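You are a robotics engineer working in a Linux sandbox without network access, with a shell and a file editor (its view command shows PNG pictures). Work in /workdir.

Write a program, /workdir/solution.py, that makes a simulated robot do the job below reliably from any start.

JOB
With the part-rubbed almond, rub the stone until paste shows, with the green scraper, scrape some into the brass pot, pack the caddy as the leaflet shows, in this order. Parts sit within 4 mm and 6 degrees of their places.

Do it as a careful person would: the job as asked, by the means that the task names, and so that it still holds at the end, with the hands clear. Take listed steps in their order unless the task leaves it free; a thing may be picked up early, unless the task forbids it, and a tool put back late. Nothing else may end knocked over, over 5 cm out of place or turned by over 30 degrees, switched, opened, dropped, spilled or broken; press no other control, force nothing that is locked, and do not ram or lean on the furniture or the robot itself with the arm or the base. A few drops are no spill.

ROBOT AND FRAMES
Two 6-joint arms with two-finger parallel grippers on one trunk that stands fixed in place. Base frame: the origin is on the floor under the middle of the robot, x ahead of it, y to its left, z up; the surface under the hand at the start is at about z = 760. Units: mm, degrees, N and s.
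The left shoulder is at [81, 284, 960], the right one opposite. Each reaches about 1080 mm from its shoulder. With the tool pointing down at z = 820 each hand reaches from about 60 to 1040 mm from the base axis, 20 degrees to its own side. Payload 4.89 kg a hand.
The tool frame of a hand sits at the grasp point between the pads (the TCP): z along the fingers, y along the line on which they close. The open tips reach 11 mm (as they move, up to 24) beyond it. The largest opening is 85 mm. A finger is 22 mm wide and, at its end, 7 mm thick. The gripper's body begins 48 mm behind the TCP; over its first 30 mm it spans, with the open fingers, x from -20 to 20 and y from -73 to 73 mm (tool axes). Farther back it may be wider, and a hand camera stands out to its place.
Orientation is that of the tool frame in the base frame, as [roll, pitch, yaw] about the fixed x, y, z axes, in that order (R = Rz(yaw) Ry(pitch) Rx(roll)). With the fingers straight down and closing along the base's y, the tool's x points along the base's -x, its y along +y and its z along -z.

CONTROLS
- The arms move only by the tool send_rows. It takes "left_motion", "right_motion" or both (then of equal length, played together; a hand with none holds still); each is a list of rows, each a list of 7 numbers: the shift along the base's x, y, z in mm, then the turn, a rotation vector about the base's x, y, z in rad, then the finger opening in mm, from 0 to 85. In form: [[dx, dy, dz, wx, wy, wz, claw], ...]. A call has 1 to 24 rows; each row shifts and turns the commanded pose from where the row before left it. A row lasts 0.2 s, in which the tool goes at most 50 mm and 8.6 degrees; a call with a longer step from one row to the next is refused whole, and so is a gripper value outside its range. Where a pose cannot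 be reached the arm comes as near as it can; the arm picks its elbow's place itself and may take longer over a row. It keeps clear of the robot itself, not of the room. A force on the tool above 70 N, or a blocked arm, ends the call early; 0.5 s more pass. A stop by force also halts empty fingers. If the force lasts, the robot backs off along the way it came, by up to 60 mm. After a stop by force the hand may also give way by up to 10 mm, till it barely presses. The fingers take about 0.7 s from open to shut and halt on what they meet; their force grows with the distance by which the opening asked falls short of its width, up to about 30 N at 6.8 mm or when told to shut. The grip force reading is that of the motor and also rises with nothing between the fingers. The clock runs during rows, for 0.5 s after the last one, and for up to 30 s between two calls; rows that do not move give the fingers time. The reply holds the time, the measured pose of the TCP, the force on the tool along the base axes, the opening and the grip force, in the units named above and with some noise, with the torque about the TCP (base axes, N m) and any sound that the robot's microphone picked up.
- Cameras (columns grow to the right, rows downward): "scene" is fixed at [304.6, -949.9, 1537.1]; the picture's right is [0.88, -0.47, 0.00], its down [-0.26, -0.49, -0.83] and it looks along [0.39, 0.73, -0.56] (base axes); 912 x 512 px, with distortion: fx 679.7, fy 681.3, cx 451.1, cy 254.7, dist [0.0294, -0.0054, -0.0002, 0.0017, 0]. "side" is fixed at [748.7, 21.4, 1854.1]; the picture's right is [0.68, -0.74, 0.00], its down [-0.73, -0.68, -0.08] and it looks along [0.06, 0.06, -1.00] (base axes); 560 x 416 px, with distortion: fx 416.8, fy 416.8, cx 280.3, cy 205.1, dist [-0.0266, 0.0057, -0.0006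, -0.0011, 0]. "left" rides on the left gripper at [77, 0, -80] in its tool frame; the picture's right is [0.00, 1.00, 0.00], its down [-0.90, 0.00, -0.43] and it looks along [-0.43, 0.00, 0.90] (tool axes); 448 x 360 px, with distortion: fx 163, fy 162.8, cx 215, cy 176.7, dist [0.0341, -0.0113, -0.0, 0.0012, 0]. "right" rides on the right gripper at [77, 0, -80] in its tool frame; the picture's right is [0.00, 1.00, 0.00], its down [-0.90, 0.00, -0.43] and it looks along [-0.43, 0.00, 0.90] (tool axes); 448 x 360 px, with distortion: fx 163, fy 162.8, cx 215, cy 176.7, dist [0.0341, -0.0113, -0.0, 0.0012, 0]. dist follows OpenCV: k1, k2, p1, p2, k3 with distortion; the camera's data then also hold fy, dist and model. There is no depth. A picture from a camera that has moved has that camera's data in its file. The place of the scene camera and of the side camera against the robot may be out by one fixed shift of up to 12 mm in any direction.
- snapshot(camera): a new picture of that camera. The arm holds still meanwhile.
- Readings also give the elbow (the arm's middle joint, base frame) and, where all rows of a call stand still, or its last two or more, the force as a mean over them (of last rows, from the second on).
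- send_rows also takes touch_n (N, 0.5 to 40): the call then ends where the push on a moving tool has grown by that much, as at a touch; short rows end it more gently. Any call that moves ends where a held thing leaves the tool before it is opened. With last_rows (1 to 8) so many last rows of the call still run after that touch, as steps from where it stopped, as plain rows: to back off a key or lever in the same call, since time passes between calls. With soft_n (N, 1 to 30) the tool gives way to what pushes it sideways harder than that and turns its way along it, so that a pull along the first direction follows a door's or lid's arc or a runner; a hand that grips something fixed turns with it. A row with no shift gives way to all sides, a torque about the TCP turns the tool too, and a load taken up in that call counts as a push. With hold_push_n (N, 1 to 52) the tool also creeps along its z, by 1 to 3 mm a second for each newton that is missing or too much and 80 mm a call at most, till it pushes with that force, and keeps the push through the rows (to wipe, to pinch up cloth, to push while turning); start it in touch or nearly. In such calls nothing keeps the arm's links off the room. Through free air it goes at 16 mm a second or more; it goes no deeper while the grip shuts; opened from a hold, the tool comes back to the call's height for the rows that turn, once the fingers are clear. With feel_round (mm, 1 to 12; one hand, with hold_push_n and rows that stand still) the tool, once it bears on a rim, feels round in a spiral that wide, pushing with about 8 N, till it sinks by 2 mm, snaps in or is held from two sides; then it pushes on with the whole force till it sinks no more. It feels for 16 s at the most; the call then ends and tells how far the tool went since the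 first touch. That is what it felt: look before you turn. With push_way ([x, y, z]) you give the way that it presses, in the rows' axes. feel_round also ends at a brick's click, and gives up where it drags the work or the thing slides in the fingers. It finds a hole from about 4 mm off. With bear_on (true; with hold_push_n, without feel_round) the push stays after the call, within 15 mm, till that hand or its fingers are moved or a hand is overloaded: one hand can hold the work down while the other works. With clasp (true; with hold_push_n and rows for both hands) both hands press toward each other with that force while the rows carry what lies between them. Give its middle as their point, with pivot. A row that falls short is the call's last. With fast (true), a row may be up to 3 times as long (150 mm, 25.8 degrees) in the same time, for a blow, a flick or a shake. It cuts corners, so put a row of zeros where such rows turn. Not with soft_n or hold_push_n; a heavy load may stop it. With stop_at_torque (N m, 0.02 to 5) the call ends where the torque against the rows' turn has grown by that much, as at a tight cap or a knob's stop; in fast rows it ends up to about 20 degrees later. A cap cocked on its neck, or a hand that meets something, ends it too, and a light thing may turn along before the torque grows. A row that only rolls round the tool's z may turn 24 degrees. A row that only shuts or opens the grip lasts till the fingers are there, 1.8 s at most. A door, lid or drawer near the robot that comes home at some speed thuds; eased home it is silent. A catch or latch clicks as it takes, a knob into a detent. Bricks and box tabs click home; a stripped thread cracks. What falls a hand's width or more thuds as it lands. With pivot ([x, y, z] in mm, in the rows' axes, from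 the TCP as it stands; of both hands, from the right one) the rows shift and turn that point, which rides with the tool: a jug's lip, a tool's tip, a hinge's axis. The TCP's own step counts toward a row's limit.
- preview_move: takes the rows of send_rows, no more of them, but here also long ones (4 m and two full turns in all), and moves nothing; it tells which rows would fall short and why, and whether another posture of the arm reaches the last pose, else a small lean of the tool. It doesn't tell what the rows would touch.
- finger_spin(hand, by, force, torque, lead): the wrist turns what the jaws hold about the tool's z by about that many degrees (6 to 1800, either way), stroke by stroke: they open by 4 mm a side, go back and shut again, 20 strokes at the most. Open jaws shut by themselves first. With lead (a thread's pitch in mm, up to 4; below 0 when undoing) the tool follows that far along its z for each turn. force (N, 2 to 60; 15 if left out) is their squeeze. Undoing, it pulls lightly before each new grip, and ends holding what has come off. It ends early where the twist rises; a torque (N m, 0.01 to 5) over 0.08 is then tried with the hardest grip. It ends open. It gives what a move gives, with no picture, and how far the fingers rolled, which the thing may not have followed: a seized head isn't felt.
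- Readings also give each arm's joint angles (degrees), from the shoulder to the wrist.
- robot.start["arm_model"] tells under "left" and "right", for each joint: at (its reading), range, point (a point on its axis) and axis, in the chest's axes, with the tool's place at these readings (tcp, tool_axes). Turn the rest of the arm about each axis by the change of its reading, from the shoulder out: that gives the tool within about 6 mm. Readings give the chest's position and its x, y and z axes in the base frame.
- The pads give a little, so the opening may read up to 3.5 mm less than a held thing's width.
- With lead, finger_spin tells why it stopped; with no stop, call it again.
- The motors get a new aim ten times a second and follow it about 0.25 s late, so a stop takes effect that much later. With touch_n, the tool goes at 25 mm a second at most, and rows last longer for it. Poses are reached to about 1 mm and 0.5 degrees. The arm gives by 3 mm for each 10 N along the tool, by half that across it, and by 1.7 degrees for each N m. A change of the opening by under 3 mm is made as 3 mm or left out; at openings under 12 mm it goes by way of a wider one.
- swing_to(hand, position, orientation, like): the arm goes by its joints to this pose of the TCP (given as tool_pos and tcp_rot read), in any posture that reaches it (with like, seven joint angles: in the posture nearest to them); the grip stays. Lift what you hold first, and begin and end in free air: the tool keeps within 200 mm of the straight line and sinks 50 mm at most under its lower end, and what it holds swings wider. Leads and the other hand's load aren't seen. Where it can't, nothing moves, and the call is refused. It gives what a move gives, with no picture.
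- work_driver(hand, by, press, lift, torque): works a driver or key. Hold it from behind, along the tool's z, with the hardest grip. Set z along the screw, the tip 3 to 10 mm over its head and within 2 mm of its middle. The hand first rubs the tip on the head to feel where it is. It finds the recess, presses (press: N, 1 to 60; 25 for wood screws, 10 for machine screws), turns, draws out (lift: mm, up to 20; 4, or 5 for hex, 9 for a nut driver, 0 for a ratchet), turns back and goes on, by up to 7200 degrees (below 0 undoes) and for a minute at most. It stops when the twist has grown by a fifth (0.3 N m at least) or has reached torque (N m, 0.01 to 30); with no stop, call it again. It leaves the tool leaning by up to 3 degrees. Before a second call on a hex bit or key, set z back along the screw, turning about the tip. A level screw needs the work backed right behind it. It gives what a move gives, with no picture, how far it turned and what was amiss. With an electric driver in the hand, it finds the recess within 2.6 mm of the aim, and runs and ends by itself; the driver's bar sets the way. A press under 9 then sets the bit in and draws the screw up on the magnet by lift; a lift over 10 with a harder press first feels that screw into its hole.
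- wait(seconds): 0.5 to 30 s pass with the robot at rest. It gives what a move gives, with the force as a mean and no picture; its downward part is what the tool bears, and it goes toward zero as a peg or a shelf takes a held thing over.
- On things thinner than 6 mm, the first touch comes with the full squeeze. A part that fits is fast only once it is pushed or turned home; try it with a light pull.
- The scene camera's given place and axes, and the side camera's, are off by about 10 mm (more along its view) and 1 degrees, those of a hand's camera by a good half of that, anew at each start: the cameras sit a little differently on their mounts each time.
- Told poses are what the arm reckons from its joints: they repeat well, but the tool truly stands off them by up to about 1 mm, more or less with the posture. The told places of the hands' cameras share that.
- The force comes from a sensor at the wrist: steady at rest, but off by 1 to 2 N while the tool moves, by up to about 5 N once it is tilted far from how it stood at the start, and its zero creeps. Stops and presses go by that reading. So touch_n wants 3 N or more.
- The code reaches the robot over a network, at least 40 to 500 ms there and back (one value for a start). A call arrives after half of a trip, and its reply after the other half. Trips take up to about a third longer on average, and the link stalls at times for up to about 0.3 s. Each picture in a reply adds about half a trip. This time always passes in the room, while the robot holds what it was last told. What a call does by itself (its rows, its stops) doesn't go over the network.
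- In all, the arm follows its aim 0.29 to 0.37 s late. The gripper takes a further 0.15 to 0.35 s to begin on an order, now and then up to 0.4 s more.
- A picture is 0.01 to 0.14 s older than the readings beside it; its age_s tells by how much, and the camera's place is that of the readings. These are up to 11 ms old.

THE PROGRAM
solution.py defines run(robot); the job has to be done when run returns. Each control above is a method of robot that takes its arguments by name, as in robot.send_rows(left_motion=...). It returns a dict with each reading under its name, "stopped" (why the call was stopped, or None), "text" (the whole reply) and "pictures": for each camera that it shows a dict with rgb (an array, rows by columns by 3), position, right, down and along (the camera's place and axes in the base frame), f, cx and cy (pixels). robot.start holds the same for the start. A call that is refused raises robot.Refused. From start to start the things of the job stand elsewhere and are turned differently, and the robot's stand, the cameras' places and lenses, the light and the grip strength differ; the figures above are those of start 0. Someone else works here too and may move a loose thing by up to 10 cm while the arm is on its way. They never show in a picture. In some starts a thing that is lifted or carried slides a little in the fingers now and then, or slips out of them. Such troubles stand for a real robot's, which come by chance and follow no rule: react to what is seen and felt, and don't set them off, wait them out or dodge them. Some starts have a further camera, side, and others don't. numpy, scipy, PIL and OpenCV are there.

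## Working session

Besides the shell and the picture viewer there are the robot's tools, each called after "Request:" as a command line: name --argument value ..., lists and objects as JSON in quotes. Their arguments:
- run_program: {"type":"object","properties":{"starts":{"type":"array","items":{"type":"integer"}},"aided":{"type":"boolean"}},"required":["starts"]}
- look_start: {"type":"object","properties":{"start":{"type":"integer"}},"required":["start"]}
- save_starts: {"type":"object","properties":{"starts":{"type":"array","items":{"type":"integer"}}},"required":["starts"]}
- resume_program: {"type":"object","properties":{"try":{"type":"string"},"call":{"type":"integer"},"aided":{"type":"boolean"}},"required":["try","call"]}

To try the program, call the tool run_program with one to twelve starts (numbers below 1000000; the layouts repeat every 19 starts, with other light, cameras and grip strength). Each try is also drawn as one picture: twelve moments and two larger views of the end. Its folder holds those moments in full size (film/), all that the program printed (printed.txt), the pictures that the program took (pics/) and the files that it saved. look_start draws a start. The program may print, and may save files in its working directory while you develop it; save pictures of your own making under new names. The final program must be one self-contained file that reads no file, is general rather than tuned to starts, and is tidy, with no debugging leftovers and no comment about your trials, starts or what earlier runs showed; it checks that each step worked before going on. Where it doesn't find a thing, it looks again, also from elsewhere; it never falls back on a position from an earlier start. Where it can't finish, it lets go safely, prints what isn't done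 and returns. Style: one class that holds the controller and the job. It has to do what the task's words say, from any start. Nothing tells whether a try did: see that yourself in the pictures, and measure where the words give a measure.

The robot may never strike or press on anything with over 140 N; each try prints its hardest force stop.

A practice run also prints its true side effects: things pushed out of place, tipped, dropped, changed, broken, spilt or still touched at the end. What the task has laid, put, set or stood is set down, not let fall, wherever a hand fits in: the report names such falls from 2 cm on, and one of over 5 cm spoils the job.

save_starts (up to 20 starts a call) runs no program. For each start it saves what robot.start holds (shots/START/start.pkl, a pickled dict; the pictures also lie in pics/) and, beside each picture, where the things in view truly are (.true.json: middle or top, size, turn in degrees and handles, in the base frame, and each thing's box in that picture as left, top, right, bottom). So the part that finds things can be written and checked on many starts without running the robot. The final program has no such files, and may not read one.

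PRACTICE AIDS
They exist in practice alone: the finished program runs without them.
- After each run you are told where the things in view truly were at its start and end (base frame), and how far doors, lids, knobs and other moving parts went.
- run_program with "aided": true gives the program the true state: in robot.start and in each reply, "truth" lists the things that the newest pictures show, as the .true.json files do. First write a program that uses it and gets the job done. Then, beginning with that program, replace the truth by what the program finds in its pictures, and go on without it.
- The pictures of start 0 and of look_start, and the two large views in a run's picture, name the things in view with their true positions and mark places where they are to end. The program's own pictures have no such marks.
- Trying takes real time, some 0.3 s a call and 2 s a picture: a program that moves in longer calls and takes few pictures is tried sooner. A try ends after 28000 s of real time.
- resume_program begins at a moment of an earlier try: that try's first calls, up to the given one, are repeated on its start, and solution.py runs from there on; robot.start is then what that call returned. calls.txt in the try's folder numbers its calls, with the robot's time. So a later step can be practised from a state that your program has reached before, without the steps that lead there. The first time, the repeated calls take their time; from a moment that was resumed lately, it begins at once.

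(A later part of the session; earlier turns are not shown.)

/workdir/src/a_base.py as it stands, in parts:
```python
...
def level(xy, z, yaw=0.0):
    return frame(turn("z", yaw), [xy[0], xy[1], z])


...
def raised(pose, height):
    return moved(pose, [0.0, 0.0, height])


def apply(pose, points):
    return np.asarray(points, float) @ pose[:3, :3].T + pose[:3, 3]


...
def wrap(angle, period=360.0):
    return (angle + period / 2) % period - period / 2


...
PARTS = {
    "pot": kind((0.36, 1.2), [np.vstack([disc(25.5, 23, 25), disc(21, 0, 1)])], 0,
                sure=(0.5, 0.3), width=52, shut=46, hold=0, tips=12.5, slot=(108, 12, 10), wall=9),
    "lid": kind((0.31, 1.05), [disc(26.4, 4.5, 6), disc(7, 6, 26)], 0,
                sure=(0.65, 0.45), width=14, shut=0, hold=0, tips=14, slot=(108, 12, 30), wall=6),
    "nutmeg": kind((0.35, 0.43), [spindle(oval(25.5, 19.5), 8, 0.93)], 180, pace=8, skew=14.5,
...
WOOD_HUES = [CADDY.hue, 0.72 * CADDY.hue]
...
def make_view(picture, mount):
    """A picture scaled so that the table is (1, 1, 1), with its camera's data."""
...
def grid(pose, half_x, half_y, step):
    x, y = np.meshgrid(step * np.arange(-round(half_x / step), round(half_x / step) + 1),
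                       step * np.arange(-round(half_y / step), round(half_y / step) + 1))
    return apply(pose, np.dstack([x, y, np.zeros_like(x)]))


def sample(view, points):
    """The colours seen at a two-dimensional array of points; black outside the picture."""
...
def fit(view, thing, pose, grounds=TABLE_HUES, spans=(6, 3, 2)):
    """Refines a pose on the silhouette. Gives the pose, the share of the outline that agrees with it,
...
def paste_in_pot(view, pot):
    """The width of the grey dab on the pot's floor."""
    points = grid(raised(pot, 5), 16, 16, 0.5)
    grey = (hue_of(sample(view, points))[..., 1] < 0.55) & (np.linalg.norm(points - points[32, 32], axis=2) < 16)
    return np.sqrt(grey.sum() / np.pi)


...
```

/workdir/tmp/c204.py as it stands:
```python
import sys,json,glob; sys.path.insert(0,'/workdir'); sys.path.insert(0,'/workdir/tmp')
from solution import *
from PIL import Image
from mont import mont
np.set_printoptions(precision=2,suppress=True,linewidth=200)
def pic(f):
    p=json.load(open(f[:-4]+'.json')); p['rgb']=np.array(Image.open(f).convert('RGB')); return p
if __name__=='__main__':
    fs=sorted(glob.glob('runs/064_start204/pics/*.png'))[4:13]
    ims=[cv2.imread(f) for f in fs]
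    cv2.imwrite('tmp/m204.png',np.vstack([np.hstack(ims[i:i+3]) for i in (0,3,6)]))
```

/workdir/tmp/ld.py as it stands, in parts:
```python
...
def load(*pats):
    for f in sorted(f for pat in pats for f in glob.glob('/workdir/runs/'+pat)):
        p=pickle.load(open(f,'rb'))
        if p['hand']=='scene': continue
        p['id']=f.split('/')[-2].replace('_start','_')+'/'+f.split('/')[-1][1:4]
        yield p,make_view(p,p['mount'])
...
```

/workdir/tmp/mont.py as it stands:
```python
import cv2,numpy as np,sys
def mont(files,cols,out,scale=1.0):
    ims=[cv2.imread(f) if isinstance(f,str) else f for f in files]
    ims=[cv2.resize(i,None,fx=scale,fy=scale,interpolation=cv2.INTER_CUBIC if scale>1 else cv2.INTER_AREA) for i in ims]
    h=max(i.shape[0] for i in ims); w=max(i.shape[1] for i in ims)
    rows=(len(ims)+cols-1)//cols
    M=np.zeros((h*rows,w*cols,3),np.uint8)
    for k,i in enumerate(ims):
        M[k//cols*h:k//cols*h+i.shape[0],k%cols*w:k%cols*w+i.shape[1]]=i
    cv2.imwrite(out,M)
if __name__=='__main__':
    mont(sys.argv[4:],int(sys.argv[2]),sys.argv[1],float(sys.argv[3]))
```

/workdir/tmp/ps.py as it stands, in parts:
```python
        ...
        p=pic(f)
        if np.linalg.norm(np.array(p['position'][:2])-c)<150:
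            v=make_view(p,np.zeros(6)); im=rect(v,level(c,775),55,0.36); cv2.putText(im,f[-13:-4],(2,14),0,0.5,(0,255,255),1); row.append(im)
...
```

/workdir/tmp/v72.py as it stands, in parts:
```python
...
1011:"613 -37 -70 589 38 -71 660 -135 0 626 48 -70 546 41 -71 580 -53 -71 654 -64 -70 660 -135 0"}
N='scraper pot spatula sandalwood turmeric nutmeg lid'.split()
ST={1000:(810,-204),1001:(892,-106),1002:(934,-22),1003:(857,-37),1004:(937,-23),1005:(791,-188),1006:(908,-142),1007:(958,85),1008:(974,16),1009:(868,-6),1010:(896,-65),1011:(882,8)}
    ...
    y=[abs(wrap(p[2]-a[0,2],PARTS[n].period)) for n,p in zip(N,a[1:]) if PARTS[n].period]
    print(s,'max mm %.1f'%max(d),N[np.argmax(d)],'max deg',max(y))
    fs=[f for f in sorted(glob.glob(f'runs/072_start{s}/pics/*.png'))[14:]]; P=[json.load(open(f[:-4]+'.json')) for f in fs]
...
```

```bash
cd /workdir && cat > tmp/v74.py <<'E'
from c204 import *
E={1012:"628 -181 105 647 -256 105 588 -80 0 608 -263 105 689 -262 105 662 -167 105 590 -150 104 588 -81 0",
1013:"604 -221 -60 566 -151 -60 669 -308 0 601 -135 -60 523 -156 121 574 -244 -60 648 -241 -61 669 -308 0",
1014:"655 -200 -127 703 -139 -126 600 -294 0 732 -166 -127 683 -102 53 623 -182 -127 653 -251 -128 601 -295 0",
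1015:"676 -18 -84 670 61 -84 699 -124 0 709 61 -84 629 73 -84 639 -27 -83 708 -54 -85 700 -123 0",
1016:"686 -113 -89 687 -34 -89 700 -221 0 726 -38 -89 647 -19 -89 649 -118 -89 715 -153 -90 701 -221 0",
1017:"616 -126 -111 645 -54 -111 589 -230 0 681 -70 -111 615 -23 -111 580 -115 -111 627 -174 -112 589 -229 0",
1018:"604 -62 -88 604 17 -88 620 -168 0 643 14 -88 563 34 92 567 -67 -88 633 -100 -89 620 -167 0",
1019:"561 -224 -99 576 -147 -99 557 -334 0 613 -156 -99 539 -124 -99 524 -224 -99 582 -268 -100 557 -333 0",
1020:"643 -166 -113 675 -94 -113 612 -271 0 711 -113 -113 645 -64 67 609 -156 -112 653 -214 -114 613 -271 0",
1021:"675 -73 -89 676 6 -89 689 -182 0 715 2 -89 637 23 91 638 -76 -89 704 -111 -90 688 -181 0",
1026:"707 11 -106 730 85 -106 689 -96 0 766 71 -105 697 112 -106 670 17 -105 723 -35 -106 689 -96 0",
1027:"721 -52 -91 724 26 -91 731 -161 0 763 22 -90 686 45 -91 685 -55 -91 749 -92 -92 732 -160 0"}
N='scraper pot spatula sandalwood turmeric nutmeg lid'.split()
def rect(v,P,h): return np.clip(sample(v,grid(P,h,h,h/50))*[155,172,200],0,255).astype(np.uint8)[::-1,:,::-1].copy()
ims=[]
for s,t in E.items():
    a=np.array(t.split(),float).reshape(-1,3); C=level(a[0],760,a[0,2])
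    d=[np.linalg.norm(apply(np.linalg.inv(C),[*p[:2],0])[:2]-PARTS[n].slot[:2]) for n,p in zip(N,a[1:])]
    y=[abs(wrap(p[2]-a[0,2],PARTS[n].period)) for n,p in zip(N,a[1:]) if PARTS[n].period]
    slot=C@level((108,12),15); cand=[]
    for f in sorted(glob.glob(f'runs/074_start{s}/pics/*.png'))[14:]:
        if np.linalg.norm(np.array(json.load(open(f[:-4]+'.json'))['position'][:2])-slot[:2,3])<70:
            v=make_view(pic(f),np.zeros(6)); cand.append((paste_in_pot(v,raised(slot,-5))*(fit(v,PARTS['pot'],raised(slot,-5),WOOD_HUES,(10,4,2))[1]>0.2),rect(v,slot,40)))
    w,im=max(cand,key=lambda c:c[0]); cv2.putText(im,str(s),(2,12),0,0.4,(0,255,255),1); ims.append(im)
    print(s,'max mm %.1f'%max(d),N[np.argmax(d)],'deg',max(y),'dab %.0f'%w)
for s,c in {1012:(908,-164),1014:(916,-234),1020:(892,-106),1021:(934,-22)}.items():
    row=[]
    for f in sorted(glob.glob(f'runs/074_start{s}/pics/*.png'))[14:]:
        if np.linalg.norm(np.array(json.load(open(f[:-4]+'.json'))['position'][:2])-c)<110:
            im=rect(make_view(pic(f),np.zeros(6)),level(c,775),48); cv2.putText(im,f.split('/')[-1][:3],(2,12),0,0.4,(0,0,255),1); row.append(im)
    ims+=(row+[row[0]*0]*12)[:12]
mont(ims,12,'tmp/v74.png',1.25)
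E
python3 tmp/v74.py
```

```text
1012 max mm 2.2 sandalwood deg 1.0 dab 26
1013 max mm 1.6 scraper deg 1.0 dab 25
1014 max mm 2.2 nutmeg deg 1.0 dab 22
1015 max mm 1.4 lid deg 1.0 dab 22
1016 max mm 1.4 sandalwood deg 1.0 dab 25
1017 max mm 2.2 lid deg 1.0 dab 24
1018 max mm 2.5 lid deg 1.0 dab 23
1019 max mm 1.8 turmeric deg 1.0 dab 22
1020 max mm 1.8 turmeric deg 1.0 dab 22
1021 max mm 1.6 turmeric deg 1.0 dab 21
1026 max mm 1.7 sandalwood deg 1.0 dab 23
1027 max mm 1.1 turmeric deg 1.0 dab 25
```

View /workdir/tmp/v74.png

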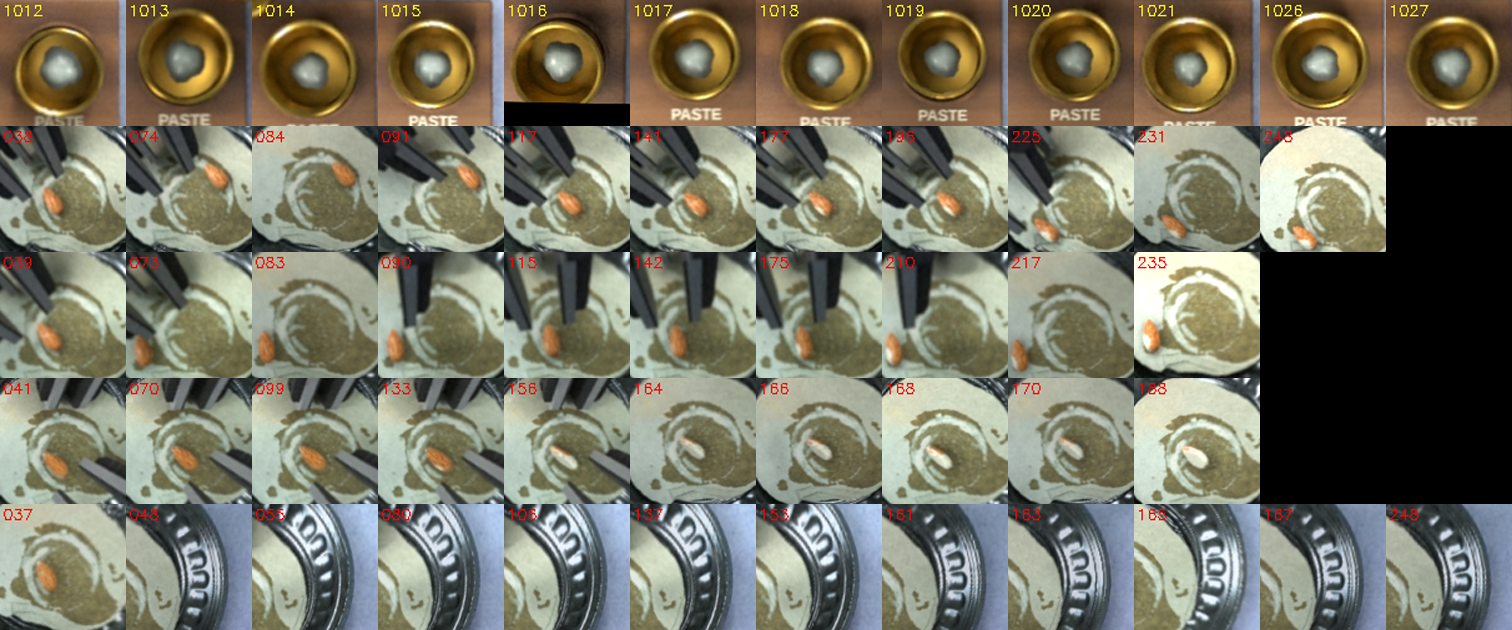

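Request:
run_program --starts '[2010,2011,2012,2013,2014,2015,2016,2017,2018,2019,2020,2021]'

```text
start 2010: the program ran to its end; ended at 743 s after 363 calls; force stops 0; side effects: none; picture: runs/075_start2010/film.png
truly, at the start (base frame, mm): part-rubbed almond middle [853.0, -51.0, 779.0], turned 141.0 degrees; rubbing stone middle [857.0, -37.0, 769.0], turned -97.0 degrees; green scraper middle [602.0, 102.0, 767.0], turned -179.0 degrees; brass pot middle [791.0, -257.0, 773.0], turned -93.0 degrees; teak caddy middle [673.0, -91.0, 769.0], turned -93.0 degrees; face-pack spatula middle [603.0, -411.0, 764.0], turned -61.0 degrees; sandalwood stick middle [693.0, 171.0, 768.0], turned 13.0 degrees; turmeric root middle [692.0, 232.0, 767.0], turned -21.0 degrees; nutmeg middle [677.0, 284.0, 769.0], turned -14.0 degrees; pot lid middle [631.0, -293.0, 773.0], turned -86.0 degrees; almond middle [787.0, 278.0, 764.0], turned 27.0 degrees; almond middle [774.0, 130.0, 764.0], turned -53.0 degrees; almond middle [812.0, 193.0, 768.0], turned 102.0 degrees; wide steel bowl middle [828.0, 189.0, 776.0], turned -93.0 degrees; small steel bowl middle [803.0, -340.0, 775.0], turned -93.0 degrees; almond middle [827.0, 175.0, 768.0], turned -73.0 degrees
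truly, at the end (base frame, mm): part-rubbed almond middle [843.0, -70.0, 779.0], turned 144.0 degrees; rubbing stone middle [860.0, -37.0, 769.0], turned -98.0 degrees; green scraper middle [679.0, -12.0, 777.0], turned -92.0 degrees; brass pot middle [681.0, -200.0, 783.0], turned -93.0 degrees; teak caddy middle [673.0, -91.0, 769.0], turned -92.0 degrees; face-pack spatula middle [718.0, -19.0, 774.0], turned -92.0 degrees; sandalwood stick middle [640.0, 6.0, 778.0], turned -93.0 degrees; turmeric root middle [636.0, -94.0, 777.0], turned -93.0 degrees; nutmeg middle [700.0, -132.0, 779.0], turned -94.0 degrees; pot lid middle [682.0, -200.0, 803.0], turned -86.0 degrees; sponge middle [801.0, -715.0, 776.0]; lid middle [848.0, -557.0, 800.0], turned -93.0 degrees; right table drawer middle [632.0, -392.0, 645.0], slid to 0.0 (shut 0.0, open 300.0); little glass jar middle [848.0, -557.0, 781.0], turned -93.0 degrees; teaspoon middle [807.0, -470.0, 767.0], turned -7.0 degrees
truly, parts that move: right table drawer slides from 0 (shut) to 300 (open) mm: 0 at the start, 0 to 0 on the way, 0 at the end
Done.

start 2011: the program ran to its end; ended at 843 s after 397 calls; force stops 0; side effects: none; picture: runs/075_start2011/film.png
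truly, at the start (base frame, mm): part-rubbed almond middle [932.0, -37.0, 779.0], turned 136.0 degrees; rubbing stone middle [937.0, -23.0, 769.0], turned -102.0 degrees; green scraper middle [684.0, 168.0, 767.0], turned 6.0 degrees; brass pot middle [832.0, -174.0, 773.0], turned -98.0 degrees; teak caddy middle [709.0, -25.0, 769.0], turned -87.0 degrees; face-pack spatula middle [728.0, -348.0, 764.0], turned 178.0 degrees; sandalwood stick middle [717.0, 234.0, 768.0], turned 22.0 degrees; turmeric root middle [744.0, 306.0, 767.0], turned 9.0 degrees; nutmeg middle [682.0, 335.0, 769.0], turned 18.0 degrees; pot lid middle [733.0, -227.0, 773.0], turned -93.0 degrees; almond middle [822.0, 331.0, 764.0], turned 30.0 degrees; almond middle [818.0, 183.0, 764.0], turned -50.0 degrees; almond middle [852.0, 248.0, 768.0], turned 105.0 degrees; wide steel bowl middle [867.0, 245.0, 776.0], turned -90.0 degrees; almond middle [870.0, 261.0, 768.0], turned 80.0 degrees; almond middle [868.0, 231.0, 768.0], turned -70.0 degrees
truly, at the end (base frame, mm): part-rubbed almond middle [915.0, -51.0, 779.0], turned 138.0 degrees; rubbing stone middle [935.0, -21.0, 769.0], turned -103.0 degrees; green scraper middle [706.0, 54.0, 777.0], turned -87.0 degrees; brass pot middle [726.0, -132.0, 783.0], turned -99.0 degrees; teak caddy middle [709.0, -25.0, 769.0], turned -87.0 degrees; face-pack spatula middle [745.0, 52.0, 774.0], turned -88.0 degrees; sandalwood stick middle [667.0, 68.0, 778.0], turned -87.0 degrees; turmeric root middle [672.0, -31.0, 777.0], turned -87.0 degrees; nutmeg middle [740.0, -64.0, 779.0], turned -88.0 degrees; pot lid middle [726.0, -131.0, 803.0], turned -92.0 degrees
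truly, parts that move: right table drawer slides from 0 (shut) to 300 (open) mm: 0 at the start, 0 to 0 on the way, 0 at the end
Done.

start 2012: the program ran to its end; ended at 838 s after 357 calls; force stops 0; side effects: none; picture: runs/075_start2012/film.png
truly, at the start (base frame, mm): part-rubbed almond middle [789.0, -202.0, 779.0], turned 149.0 degrees; rubbing stone middle [791.0, -188.0, 769.0], turned -89.0 degrees; green scraper middle [529.0, -42.0, 767.0], turned 14.0 degrees; brass pot middle [690.0, -403.0, 773.0], turned -92.0 degrees; teak caddy middle [582.0, -246.0, 769.0], turned -97.0 degrees; face-pack spatula middle [504.0, -570.0, 764.0], turned -110.0 degrees; sandalwood stick middle [592.0, 52.0, 768.0], turned 8.0 degrees; turmeric root middle [601.0, 101.0, 767.0], turned -5.0 degrees; nutmeg middle [579.0, 169.0, 769.0], turned -4.0 degrees; pot lid middle [584.0, -474.0, 773.0], turned -89.0 degrees; small steel bowl middle [719.0, -498.0, 775.0], turned -94.0 degrees; almond middle [699.0, -27.0, 764.0], turned -54.0 degrees; almond middle [737.0, 36.0, 768.0], turned 101.0 degrees; almond middle [713.0, 120.0, 764.0], turned 26.0 degrees; wide steel bowl middle [753.0, 31.0, 776.0], turned -94.0 degrees; almond middle [752.0, 17.0, 768.0], turned -74.0 degrees
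truly, at the end (base frame, mm): part-rubbed almond middle [780.0, -223.0, 779.0], turned 155.0 degrees; rubbing stone middle [792.0, -188.0, 769.0], turned -89.0 degrees; green scraper middle [593.0, -168.0, 777.0], turned -98.0 degrees; brass pot middle [579.0, -355.0, 783.0], turned -92.0 degrees; teak caddy middle [582.0, -246.0, 769.0], turned -97.0 degrees; face-pack spatula middle [633.0, -178.0, 774.0], turned -97.0 degrees; sandalwood stick middle [557.0, -147.0, 778.0], turned -98.0 degrees; turmeric root middle [545.0, -245.0, 777.0], turned -97.0 degrees; nutmeg middle [603.0, -291.0, 779.0], turned -98.0 degrees; pot lid middle [580.0, -355.0, 803.0], turned -79.0 degrees; small steel bowl middle [719.0, -498.0, 775.0], turned -94.0 degrees; teaspoon middle [721.0, -628.0, 767.0], turned -8.0 degrees; lid middle [761.0, -716.0, 800.0], turned -94.0 degrees; little glass jar middle [761.0, -716.0, 781.0], turned -94.0 degrees; sponge middle [711.0, -873.0, 776.0]
Trying to pack the lid: the lid slipped out of the fingers
Done.

start 2013: the program ran to its end; ended at 806 s after 356 calls; force stops 0; side effects: none; picture: runs/075_start2013/film.png
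truly, at the start (base frame, mm): part-rubbed almond middle [904.0, -157.0, 779.0], turned 144.0 degrees; rubbing stone middle [908.0, -142.0, 769.0], turned -94.0 degrees; green scraper middle [713.0, 49.0, 767.0], turned 1.0 degrees; brass pot middle [876.0, -283.0, 773.0], turned -103.0 degrees; teak caddy middle [720.0, -130.0, 769.0], turned -87.0 degrees; face-pack spatula middle [720.0, -485.0, 764.0], turned -96.0 degrees; sandalwood stick middle [734.0, 108.0, 768.0], turned 149.0 degrees; turmeric root middle [728.0, 168.0, 767.0], turned -7.0 degrees; nutmeg middle [735.0, 241.0, 769.0], turned -13.0 degrees; pot lid middle [724.0, -365.0, 773.0], turned -100.0 degrees; almond middle [823.0, 65.0, 764.0], turned -49.0 degrees; almond middle [826.0, 212.0, 764.0], turned 31.0 degrees; small steel bowl middle [881.0, -403.0, 775.0], turned -89.0 degrees; almond middle [857.0, 130.0, 768.0], turned 106.0 degrees; wide steel bowl middle [872.0, 127.0, 776.0], turned -89.0 degrees; almond middle [873.0, 113.0, 768.0], turned -69.0 degrees
truly, at the end (base frame, mm): part-rubbed almond middle [896.0, -175.0, 779.0], turned 148.0 degrees; rubbing stone middle [909.0, -143.0, 769.0], turned -94.0 degrees; green scraper middle [720.0, -51.0, 777.0], turned -87.0 degrees; brass pot middle [738.0, -237.0, 783.0], turned -103.0 degrees; teak caddy middle [720.0, -130.0, 769.0], turned -87.0 degrees; face-pack spatula middle [760.0, -50.0, 779.0], turned -86.0 degrees; sandalwood stick middle [679.0, -35.0, 778.0], turned 92.0 degrees; turmeric root middle [684.0, -136.0, 777.0], turned -88.0 degrees; nutmeg middle [751.0, -169.0, 779.0], turned -87.0 degrees; pot lid middle [737.0, -237.0, 803.0], turned -100.0 degrees; right table drawer middle [714.0, -466.0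, 645.0], slid to 0.0 (shut 0.0, open 300.0)
truly, parts that move: right table drawer slides from 0 (shut) to 300 (open) mm: 0 at the start, 0 to 0 on the way, 0 at the end
Done.

start 2014: the program ran to its end; ended at 823 s after 372 calls; force stops 0; side effects: none; picture: runs/075_start2014/film.png
truly, at the start (base frame, mm): part-rubbed almond middle [961.0, 70.0, 779.0], turned 171.0 degrees; rubbing stone middle [958.0, 85.0, 769.0], turned -67.0 degrees; green scraper middle [708.0, 241.0, 767.0], turned 0.0 degrees; brass pot middle [893.0, -111.0, 773.0], turned -72.0 degrees; teak caddy middle [707.0, 11.0, 769.0], turned -106.0 degrees; face-pack spatula middle [695.0, -299.0, 764.0], turned 83.0 degrees; sandalwood stick middle [670.0, 304.0, 768.0], turned 15.0 degrees; turmeric root middle [709.0, 370.0, 767.0], turned 26.0 degrees; nutmeg middle [697.0, 415.0, 769.0], turned -7.0 degrees; pot lid middle [798.0, -243.0, 773.0], turned -61.0 degrees; almond middle [832.0, 394.0, 764.0], turned 33.0 degrees; almond middle [833.0, 247.0, 764.0], turned -47.0 degrees; small steel bowl middle [905.0, -219.0, 775.0], turned -87.0 degrees; almond middle [865.0, 313.0, 768.0], turned 108.0 degrees; wide steel bowl middle [881.0, 310.0, 776.0], turned -87.0 degrees; almond middle [883.0, 326.0, 768.0], turned 83.0 degrees
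truly, at the end (base frame, mm): part-rubbed almond middle [963.0, 121.0, 779.0], turned 173.0 degrees; rubbing stone middle [957.0, 86.0, 769.0], turned -76.0 degrees; green scraper middle [731.0, 86.0, 777.0], turned -106.0 degrees; brass pot middle [688.0, -96.0, 783.0], turned -72.0 degrees; teak caddy middle [707.0, 11.0, 769.0], turned -106.0 degrees; face-pack spatula middle [767.0, 72.0, 774.0], turned -106.0 degrees; sandalwood stick middle [697.0, 112.0, 778.0], turned -106.0 degrees; turmeric root middle [671.0, 18.0, 777.0], turned -106.0 degrees; nutmeg middle [723.0, -35.0, 779.0], turned -107.0 degrees; pot lid middle [689.0, -96.0, 803.0], turned -61.0 degrees
Done.

start 2015: the program ran to its end; ended at 1074 s after 430 calls; force stops 0; side effects: none; picture: runs/075_start2015/film.png
truly, at the start (base frame, mm): part-rubbed almond middle [973.0, 1.0, 779.0], turned 157.0 degrees; rubbing stone middle [974.0, 16.0, 769.0], turned -81.0 degrees; green scraper middle [736.0, 148.0, 767.0], turned -174.0 degrees; brass pot middle [899.0, -197.0, 773.0], turned -91.0 degrees; teak caddy middle [758.0, -52.0, 769.0], turned -90.0 degrees; face-pack spatula middle [769.0, -372.0, 764.0], turned 163.0 degrees; sandalwood stick middle [716.0, 233.0, 768.0], turned -10.0 degrees; turmeric root middle [742.0, 297.0, 767.0], turned 19.0 degrees; nutmeg middle [722.0, 349.0, 769.0], turned 7.0 degrees; pot lid middle [848.0, -283.0, 773.0], turned -81.0 degrees; small steel bowl middle [970.0, -275.0, 775.0], turned -84.0 degrees; right table drawer middle [810.0, -354.0, 645.0], slid to 0.0 (shut 0.0, open 300.0); fluted steel plate middle [973.0, 23.0, 771.0], turned -81.0 degrees; left table drawer middle [739.0, 272.0, 645.0],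 slid to 0.0 (shut 0.0, open 300.0); almond middle [856.0, 332.0, 764.0], turned 36.0 degrees; almond middle [867.0, 185.0, 764.0], turned -44.0 degrees
truly, at the end (base frame, mm): part-rubbed almond middle [987.0, 47.0, 779.0], turned 163.0 degrees; rubbing stone middle [973.0, 19.0, 769.0], turned -88.0 degrees; green scraper middle [717.0, 26.0, 777.0], turned -86.0 degrees; brass pot middle [741.0, -159.0, 783.0], turned -91.0 degrees; teak caddy middle [721.0, -52.0, 769.0], turned -86.0 degrees; face-pack spatula middle [757.0, 25.0, 774.0], turned -86.0 degrees; sandalwood stick middle [677.0, 41.0, 778.0], turned -86.0 degrees; turmeric root middle [685.0, -59.0, 777.0], turned -85.0 degrees; nutmeg middle [752.0, -91.0, 779.0], turned -87.0 degrees; pot lid middle [741.0, -159.0, 803.0], turned -81.0 degrees
truly, parts that move: right table drawer slides from 0 (shut) to 300 (open) mm: 0 at the start, 0 to 0 on the way, 0 at the end; left table drawer slides from 0 (shut) to 300 (open) mm: 0 at the start, 0 to 0 on the way, 0 at the end; kitchen scale tare button slides from 0 (shut) to 2 (open) mm: -0 at the start, -0 to -0 on the way, -0 at the end
Trying to rub the stone: the stone creeps away under the fingertips
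Done.

start 2016: the program ran to its end; ended at 814 s after 353 calls; force stops 0; side effects: none; picture: runs/075_start2016/film.png
truly, at the start (base frame, mm): part-rubbed almond middle [874.0, -19.0, 779.0], turned -175.0 degrees; rubbing stone middle [868.0, -6.0, 769.0], turned -53.0 degrees; green scraper middle [632.0, 135.0, 767.0], turned -14.0 degrees; brass pot middle [783.0, -191.0, 773.0], turned -80.0 degrees; teak caddy middle [608.0, -102.0, 769.0], turned 71.0 degrees; face-pack spatula middle [721.0, -397.0, 764.0], turned -4.0 degrees; sandalwood stick middle [646.0, 201.0, 768.0], turned 11.0 degrees; turmeric root middle [590.0, 239.0, 767.0], turned 23.0 degrees; nutmeg middle [620.0, 295.0, 769.0], turned -27.0 degrees; pot lid middle [687.0, -313.0, 773.0], turned -86.0 degrees; almond middle [732.0, 291.0, 764.0], turned 37.0 degrees; almond middle [771.0, 212.0, 768.0], turned 112.0 degrees; almond middle [788.0, 226.0, 768.0], turned 87.0 degrees; wide steel bowl middle [787.0, 210.0, 776.0], turned -83.0 degrees; almond middle [789.0, 196.0, 768.0], turned -63.0 degrees; almond middle [807.0, 212.0, 768.0], turned -78.0 degrees
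truly, at the end (base frame, mm): part-rubbed almond middle [876.0, -39.0, 779.0], turned -172.0 degrees; rubbing stone middle [867.0, -6.0, 769.0], turned -53.0 degrees; green scraper middle [581.0, -175.0, 777.0], turned 72.0 degrees; brass pot middle [631.0, 5.0, 783.0], turned -81.0 degrees; teak caddy middle [608.0, -102.0, 769.0], turned 71.0 degrees; face-pack spatula middle [545.0, -159.0, 774.0], turned 72.0 degrees; sandalwood stick middle [612.0, -204.0, 778.0], turned 71.0 degrees; turmeric root middle [644.0, -108.0, 777.0], turned 72.0 degrees; nutmeg middle [594.0, -55.0, 779.0], turned 71.0 degrees; pot lid middle [630.0, 5.0, 803.0], turned -86.0 degrees; hand mirror middle [744.0, 532.0, 766.0], turned -75.0 degrees
Done.

start 2017: the program ran to its end; ended at 856 s after 395 calls; force stops 0; side effects: none; picture: runs/075_start2017/film.png
truly, at the start (base frame, mm): part-rubbed almond middle [887.0, -77.0, 779.0], turned 121.0 degrees; rubbing stone middle [896.0, -65.0, 769.0], turned -117.0 degrees; green scraper middle [672.0, 77.0, 767.0], turned 172.0 degrees; brass pot middle [805.0, -251.0, 773.0], turned -83.0 degrees; teak caddy middle [659.0, -120.0, 769.0], turned -106.0 degrees; face-pack spatula middle [574.0, -424.0, 764.0], turned -93.0 degrees; sandalwood stick middle [688.0, 165.0, 768.0], turned 15.0 degrees; turmeric root middle [704.0, 234.0, 767.0], turned -3.0 degrees; nutmeg middle [685.0, 288.0, 769.0], turned 12.0 degrees; pot lid middle [695.0, -333.0, 773.0], turned -84.0 degrees; small steel bowl middle [808.0, -370.0, 775.0], turned -95.0 degrees; teaspoon middle [807.0, -501.0, 767.0], turned -9.0 degrees; lid middle [845.0, -589.0, 800.0], turned -95.0 degrees; little glass jar middle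 [845.0, -589.0, 781.0], turned -95.0 degrees; almond middle [798.0, 101.0, 764.0], turned -55.0 degrees; almond middle [816.0, 247.0, 764.0], turned 25.0 degrees
truly, at the end (base frame, mm): part-rubbed almond middle [868.0, -90.0, 779.0], turned 125.0 degrees; rubbing stone middle [895.0, -63.0, 769.0], turned -118.0 degrees; green scraper middle [684.0, -45.0, 777.0], turned -106.0 degrees; brass pot middle [641.0, -227.0, 783.0], turned -84.0 degrees; teak caddy middle [660.0, -120.0, 769.0], turned -107.0 degrees; face-pack spatula middle [720.0, -61.0, 774.0], turned -107.0 degrees; sandalwood stick middle [652.0, -17.0, 778.0], turned -106.0 degrees; turmeric root middle [624.0, -113.0, 777.0], turned -106.0 degrees; nutmeg middle [675.0, -166.0, 779.0], turned -107.0 degrees; pot lid middle [641.0, -226.0, 803.0], turned -84.0 degrees; sponge middle [792.0, -745.0, 776.0]; lid middle [845.0, -589.0, 800.0], turned -95.0 degrees; right table drawer middle [636.0, -416.0, 645.0], slid to 0.0 (shut 0.0, open 300.0); little glass jar middle [845.0, -589.0, 781.0], turned -95.0 degrees; teaspoon middle [807.0, -501.0, 767.0], turned -9.0 degrees
truly, parts that move: right table drawer slides from 0 (shut) to 300 (open) mm: 0 at the start, 0 to 0 on the way, 0 at the end
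Done.

start 2018: the program ran to its end; ended at 897 s after 358 calls; force stops 0; side effects: none; picture: runs/075_start2018/film.png
truly, at the start (base frame, mm): part-rubbed almond middle [884.0, -7.0, 779.0], turned 166.0 degrees; rubbing stone middle [882.0, 8.0, 769.0], turned -72.0 degrees; green scraper middle [600.0, 193.0, 767.0], turned -10.0 degrees; brass pot middle [818.0, -152.0, 773.0], turned -70.0 degrees; teak caddy middle [613.0, -37.0, 769.0], turned -70.0 degrees; face-pack spatula middle [710.0, -356.0, 764.0], turned 107.0 degrees; sandalwood stick middle [592.0, 259.0, 768.0], turned 7.0 degrees; turmeric root middle [630.0, 319.0, 767.0], turned 33.0 degrees; nutmeg middle [639.0, 373.0, 769.0], turned 23.0 degrees; pot lid middle [661.0, -251.0, 773.0], turned -91.0 degrees; almond middle [745.0, 349.0, 764.0], turned 34.0 degrees; almond middle [780.0, 269.0, 768.0], turned 109.0 degrees; wide steel bowl middle [795.0, 266.0, 776.0], turned -86.0 degrees; almond middle [797.0, 282.0, 768.0], turned 84.0 degrees; almond middle [749.0, 202.0, 764.0], turned -46.0 degrees; almond middle [796.0, 252.0, 768.0], turned -66.0 degrees
truly, at the end (base frame, mm): part-rubbed almond middle [879.0, -28.0, 779.0], turned 170.0 degrees; rubbing stone middle [880.0, 7.0, 769.0], turned -72.0 degrees; green scraper middle [588.0, 38.0, 777.0], turned -70.0 degrees; brass pot middle [660.0, -135.0, 783.0], turned -71.0 degrees; teak caddy middle [613.0, -37.0, 769.0], turned -70.0 degrees; face-pack spatula middle [626.0, 47.0, 774.0], turned -71.0 degrees; sandalwood stick middle [546.0, 40.0, 778.0], turned -71.0 degrees; turmeric root middle [579.0, -53.0, 777.0], turned -70.0 degrees; nutmeg middle [653.0, -66.0, 779.0], turned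 -71.0 degrees; pot lid middle [661.0, -135.0, 803.0], turned -91.0 degrees; hand mirror middle [768.0, 590.0, 766.0], turned -78.0 degrees; almond middle [745.0, 349.0, 764.0], turned 34.0 degrees
Done.

start 2019: the program ran to its end; ended at 886 s after 385 calls; force stops 0; side effects: none; picture: runs/075_start2019/film.png
truly, at the start (base frame, mm): part-rubbed almond middle [900.0, -175.0, 779.0], turned 122.0 degrees; rubbing stone middle [908.0, -164.0, 769.0], turned -116.0 degrees; green scraper middle [720.0, 11.0, 767.0], turned 1.0 degrees; brass pot middle [804.0, -362.0, 773.0], turned -68.0 degrees; teak caddy middle [628.0, -182.0, 769.0], turned 105.0 degrees; face-pack spatula middle [598.0, -519.0, 764.0], turned 154.0 degrees; sandalwood stick middle [699.0, 73.0, 768.0], turned -21.0 degrees; turmeric root middle [741.0, 134.0, 767.0], turned 7.0 degrees; nutmeg middle [696.0, 188.0, 769.0], turned -30.0 degrees; pot lid middle [688.0, -416.0, 773.0], turned -111.0 degrees; small steel bowl middle [817.0, -457.0, 775.0], turned -96.0 degrees; teaspoon middle [814.0, -588.0, 767.0], turned -10.0 degrees; almond middle [813.0, 14.0, 764.0], turned -56.0 degrees; almond middle [833.0, 160.0, 764.0], turned 24.0 degrees; right table drawer middle [644.0, -500.0, 645.0], slid to 0.0 (shut 0.0, open 300.0); almond middle [855.0, 75.0, 768.0], turned 99.0 degrees
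truly, at the end (base frame, mm): part-rubbed almond middle [882.0, -195.0, 779.0], turned 125.0 degrees; rubbing stone middle [909.0, -168.0, 769.0], turned -118.0 degrees; green scraper middle [646.0, -257.0, 777.0], turned 105.0 degrees; brass pot middle [587.0, -80.0, 783.0], turned -68.0 degrees; teak caddy middle [628.0, -182.0, 769.0], turned 105.0 degrees; face-pack spatula middle [608.0, -262.0, 774.0], turned 106.0 degrees; sandalwood stick middle [688.0, -262.0, 778.0], turned 105.0 degrees; turmeric root middle [662.0, -167.0, 777.0], turned 106.0 degrees; nutmeg middle [590.0, -150.0, 779.0], turned 105.0 degrees; pot lid middle [587.0, -80.0, 803.0], turned -111.0 degrees; right table drawer middle [644.0, -500.0, 645.0], slid to 0.0 (shut 0.0, open 300.0); teaspoon middle [814.0, -588.0, 767.0], turned -10.0 degrees; small steel bowl middle [817.0, -457.0, 775.0], turned -96.0 degrees; lid middle [851.0, -677.0, 800.0], turned -96.0 degrees; little glass jar middle [851.0, -677.0, 781.0], turned -96.0 degrees
truly, parts that move: right table drawer slides from 0 (shut) to 300 (open) mm: 0 at the start, 0 to 0 on the way, 0 at the end
Done.

start 2020: the program ran to its end; ended at 845 s after 342 calls; force stops 0; side effects: none; picture: runs/075_start2020/film.png
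truly, at the start (base frame, mm): part-rubbed almond middle [886.0, -241.0, 779.0], turned 152.0 degrees; rubbing stone middle [887.0, -227.0, 769.0], turned -86.0 degrees; green scraper middle [631.0, -20.0, 767.0], turned -6.0 degrees; brass pot middle [791.0, -370.0, 773.0], turned -94.0 degrees; teak caddy middle [604.0, -221.0, 769.0], turned -60.0 degrees; face-pack spatula middle [614.0, -547.0, 764.0], turned 13.0 degrees; sandalwood stick middle [644.0, 42.0, 768.0], turned -158.0 degrees; turmeric root middle [692.0, 118.0, 767.0], turned -23.0 degrees; nutmeg middle [660.0, 177.0, 769.0], turned -11.0 degrees; pot lid middle [628.0, -462.0, 773.0], turned -88.0 degrees; small steel bowl middle [795.0, -486.0, 775.0], turned -94.0 degrees; almond middle [775.0, -14.0, 764.0], turned -54.0 degrees; almond middle [790.0, 132.0, 764.0], turned 26.0 degrees; almond middle [814.0, 48.0, 768.0], turned 101.0 degrees; teaspoon middle [796.0, -616.0, 767.0], turned -8.0 degrees; wide steel bowl middle [829.0, 43.0, 776.0], turned -94.0 degrees
truly, at the end (base frame, mm): part-rubbed almond middle [878.0, -259.0, 779.0], turned 155.0 degrees; rubbing stone middle [889.0, -227.0, 769.0], turned -86.0 degrees; green scraper middle [565.0, -151.0, 777.0], turned -59.0 degrees; brass pot middle [668.0, -307.0, 783.0], turned -100.0 degrees; teak caddy middle [604.0, -221.0, 769.0], turned -60.0 degrees; face-pack spatula middle [602.0, -135.0, 774.0], turned -60.0 degrees; sandalwood stick middle [523.0, -157.0, 778.0], turned 120.0 degrees; turmeric root middle [575.0, -244.0, 777.0], turned -60.0 degrees; nutmeg middle [648.0, -241.0, 779.0], turned -60.0 degrees; pot lid middle [668.0, -307.0, 803.0], turned -88.0 degrees; right table drawer middle [623.0, -534.0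, 645.0], slid to 0.0 (shut 0.0, open 300.0); small steel bowl middle [795.0, -486.0, 775.0], turned -94.0 degrees; teaspoon middle [796.0, -616.0, 767.0], turned -8.0 degrees; lid middle [836.0, -704.0, 800.0], turned -94.0 degrees; little glass jar middle [836.0, -704.0, 781.0], turned -94.0 degrees
truly, parts that move: right table drawer slides from 0 (shut) to 300 (open) mm: 0 at the start, 0 to 0 on the way, 0 at the end
Done.

start 2021: the program ran to its end; ended at 777 s after 349 calls; force stops 0; side effects: none; picture: runs/075_start2021/film.png
truly, at the start (base frame, mm): part-rubbed almond middle [909.0, -246.0, 779.0], turned 129.0 degrees; rubbing stone middle [916.0, -234.0, 769.0], turned -109.0 degrees; green scraper middle [667.0, 4.0, 767.0], turned -3.0 degrees; brass pot middle [844.0, -373.0, 773.0], turned -104.0 degrees; teak caddy middle [655.0, -200.0, 769.0], turned -127.0 degrees; face-pack spatula middle [645.0, -519.0, 764.0], turned -169.0 degrees; sandalwood stick middle [694.0, 57.0, 768.0], turned 150.0 degrees; turmeric root middle [708.0, 131.0, 767.0], turned 19.0 degrees; nutmeg middle [736.0, 189.0, 769.0], turned -18.0 degrees; pot lid middle [703.0, -422.0, 773.0], turned -95.0 degrees; small steel bowl middle [831.0, -475.0, 775.0], turned -96.0 degrees; almond middle [854.0, 142.0, 764.0], turned 24.0 degrees; almond middle [833.0, -4.0, 764.0], turned -56.0 degrees; almond middle [875.0, 57.0, 768.0], turned 99.0 degrees; wide steel bowl middle [890.0, 52.0, 776.0], turned -96.0 degrees; almond middle [894.0, 67.0, 768.0], turned 74.0 degrees
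truly, at the end (base frame, mm): part-rubbed almond middle [893.0, -264.0, 779.0], turned 132.0 degrees; rubbing stone middle [918.0, -236.0, 769.0], turned -111.0 degrees; green scraper middle [703.0, -139.0, 777.0], turned -126.0 degrees; brass pot middle [600.0, -294.0, 783.0], turned -103.0 degrees; teak caddy middle [655.0, -200.0, 769.0], turned -127.0 degrees; face-pack spatula middle [732.0, -166.0, 774.0], turned -126.0 degrees; sandalwood stick middle [683.0, -101.0, 778.0], turned 53.0 degrees; turmeric root middle [623.0, -181.0, 777.0], turned -127.0 degrees; nutmeg middle [653.0, -251.0, 779.0], turned -128.0 degrees; pot lid middle [600.0, -295.0, 803.0], turned -96.0 degrees; right table drawer middle [658.0, -516.0, 645.0], slid to 0.0 (shut 0.0, open 300.0); small steel bowl middle [831.0, -475.0, 775.0], turned -96.0 degrees; teaspoon middle [827.0, -606.0, 767.0], turned -10.0 degrees
truly, parts that move: left table drawer slides from 0 (shut) to 300 (open) mm: 0 at the start, 0 to 0 on the way, 0 at the end; right table drawer slides from 0 (shut) to 300 (open) mm: 0 at the start, 0 to 0 on the way, 0 at the end
Done.
```

```bash
cd /workdir; ls; ls runs/075_start2013; ls runs/075_start2013/pics | grep png | tail -60 | tr '\n' ' '; cat runs/075_start2013/printed.txt; wc -l src/*.py; cat tmp/v74.py
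```

```text
__pycache__
e17.py
e18.py
e19.py
e20.py
exp1.py
exp10.py
exp11.py
exp12.py
exp13.py
exp14.py
exp15.py
exp16.py
exp2.py
exp3.py
exp4.py
exp5.py
exp6.py
exp7.py
exp8.py
exp9.py
head.py
lib0.py
log.txt
mk.sh
pics
runs
shots
solution.py
src
src_old5
src_old6
src_old9
start0
tmp
calls.txt
film
film.png
pics
printed.txt
solution.py
013_left.png 015_left.png 019_right.png 022_right.png 024_right.png 027_right.png 031_right.png 039_right.png 066_right.png 091_right.png 124_right.png 156_right.png 163_right.png 165_right.png 167_right.png 169_right.png 174_right.png 180_right.png 201_right.png 203_right.png 211_right.png 214_right.png 221_right.png 224_right.png 231_right.png 241_right.png 245_right.png 251_right.png 253_right.png 259_right.png 261_right.png 265_right.png 270_right.png 272_right.png 279_right.png 282_left.png 284_left.png 292_left.png 294_left.png 301_left.png 303_left.png 307_left.png 314_left.png 316_left.png 322_left.png 324_left.png 327_left.png 332_left.png 334_left.png 341_left.png 344_right.png 348_right.png 353_right.png 355_right.png 364_right.png 366_right.png 368_right.png 374_right.png 376_right.png 404_right.png Done.
  570 src/a_base.py
  141 src/b_plan.py
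  729 src/c_job.py
   92 src/z_dbg.py
    1 src/z_plan.py
 1533 total
from c204 import *
E={1012:"628 -181 105 647 -256 105 588 -80 0 608 -263 105 689 -262 105 662 -167 105 590 -150 104 588 -81 0",
1013:"604 -221 -60 566 -151 -60 669 -308 0 601 -135 -60 523 -156 121 574 -244 -60 648 -241 -61 669 -308 0",
1014:"655 -200 -127 703 -139 -126 600 -294 0 732 -166 -127 683 -102 53 623 -182 -127 653 -251 -128 601 -295 0",
1015:"676 -18 -84 670 61 -84 699 -124 0 709 61 -84 629 73 -84 639 -27 -83 708 -54 -85 700 -123 0",
1016:"686 -113 -89 687 -34 -89 700 -221 0 726 -38 -89 647 -19 -89 649 -118 -89 715 -153 -90 701 -221 0",
1017:"616 -126 -111 645 -54 -111 589 -230 0 681 -70 -111 615 -23 -111 580 -115 -111 627 -174 -112 589 -229 0",
1018:"604 -62 -88 604 17 -88 620 -168 0 643 14 -88 563 34 92 567 -67 -88 633 -100 -89 620 -167 0",
1019:"561 -224 -99 576 -147 -99 557 -334 0 613 -156 -99 539 -124 -99 524 -224 -99 582 -268 -100 557 -333 0",
1020:"643 -166 -113 675 -94 -113 612 -271 0 711 -113 -113 645 -64 67 609 -156 -112 653 -214 -114 613 -271 0",
1021:"675 -73 -89 676 6 -89 689 -182 0 715 2 -89 637 23 91 638 -76 -89 704 -111 -90 688 -181 0",
1026:"707 11 -106 730 85 -106 689 -96 0 766 71 -105 697 112 -106 670 17 -105 723 -35 -106 689 -96 0",
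1027:"721 -52 -91 724 26 -91 731 -161 0 763 22 -90 686 45 -91 685 -55 -91 749 -92 -92 732 -160 0"}
N='scraper pot spatula sandalwood turmeric nutmeg lid'.split()
def rect(v,P,h): return np.clip(sample(v,grid(P,h,h,h/50))*[155,172,200],0,255).astype(np.uint8)[::-1,:,::-1].copy()
ims=[]
for s,t in E.items():
    a=np.array(t.split(),float).reshape(-1,3); C=level(a[0],760,a[0,2])
    d=[np.linalg.norm(apply(np.linalg.inv(C),[*p[:2],0])[:2]-PARTS[n].slot[:2]) for n,p in zip(N,a[1:])]
    y=[abs(wrap(p[2]-a[0,2],PARTS[n].period)) for n,p in zip(N,a[1:]) if PARTS[n].period]
    slot=C@level((108,12),15); cand=[]
    for f in sorted(glob.glob(f'runs/074_start{s}/pics/*.png'))[14:]:
        if np.linalg.norm(np.array(json.load(open(f[:-4]+'.json'))['position'][:2])-slot[:2,3])<70:
            v=make_view(pic(f),np.zeros(6)); cand.append((paste_in_pot(v,raised(slot,-5))*(fit(v,PARTS['pot'],raised(slot,-5),WOOD_HUES,(10,4,2))[1]>0.2),rect(v,slot,40)))
    w,im=max(cand,key=lambda c:c[0]); cv2.putText(im,str(s),(2,12),0,0.4,(0,255,255),1); ims.append(im)
    print(s,'max mm %.1f'%max(d),N[np.argmax(d)],'deg',max(y),'dab %.0f'%w)
for s,c in {1012:(908,-164),1014:(916,-234),1020:(892,-106),1021:(934,-22)}.items():
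    row=[]
    for f in sorted(glob.glob(f'runs/074_start{s}/pics/*.png'))[14:]:
        if np.linalg.norm(np.array(json.load(open(f[:-4]+'.json'))['position'][:2])-c)<110:
            im=rect(make_view(pic(f),np.zeros(6)),level(c,775),48); cv2.putText(im,f.split('/')[-1][:3],(2,12),0,0.4,(0,0,255),1); row.append(im)
    ims+=(row+[row[0]*0]*12)[:12]
mont(ims,12,'tmp/v74.png',1.25)
```

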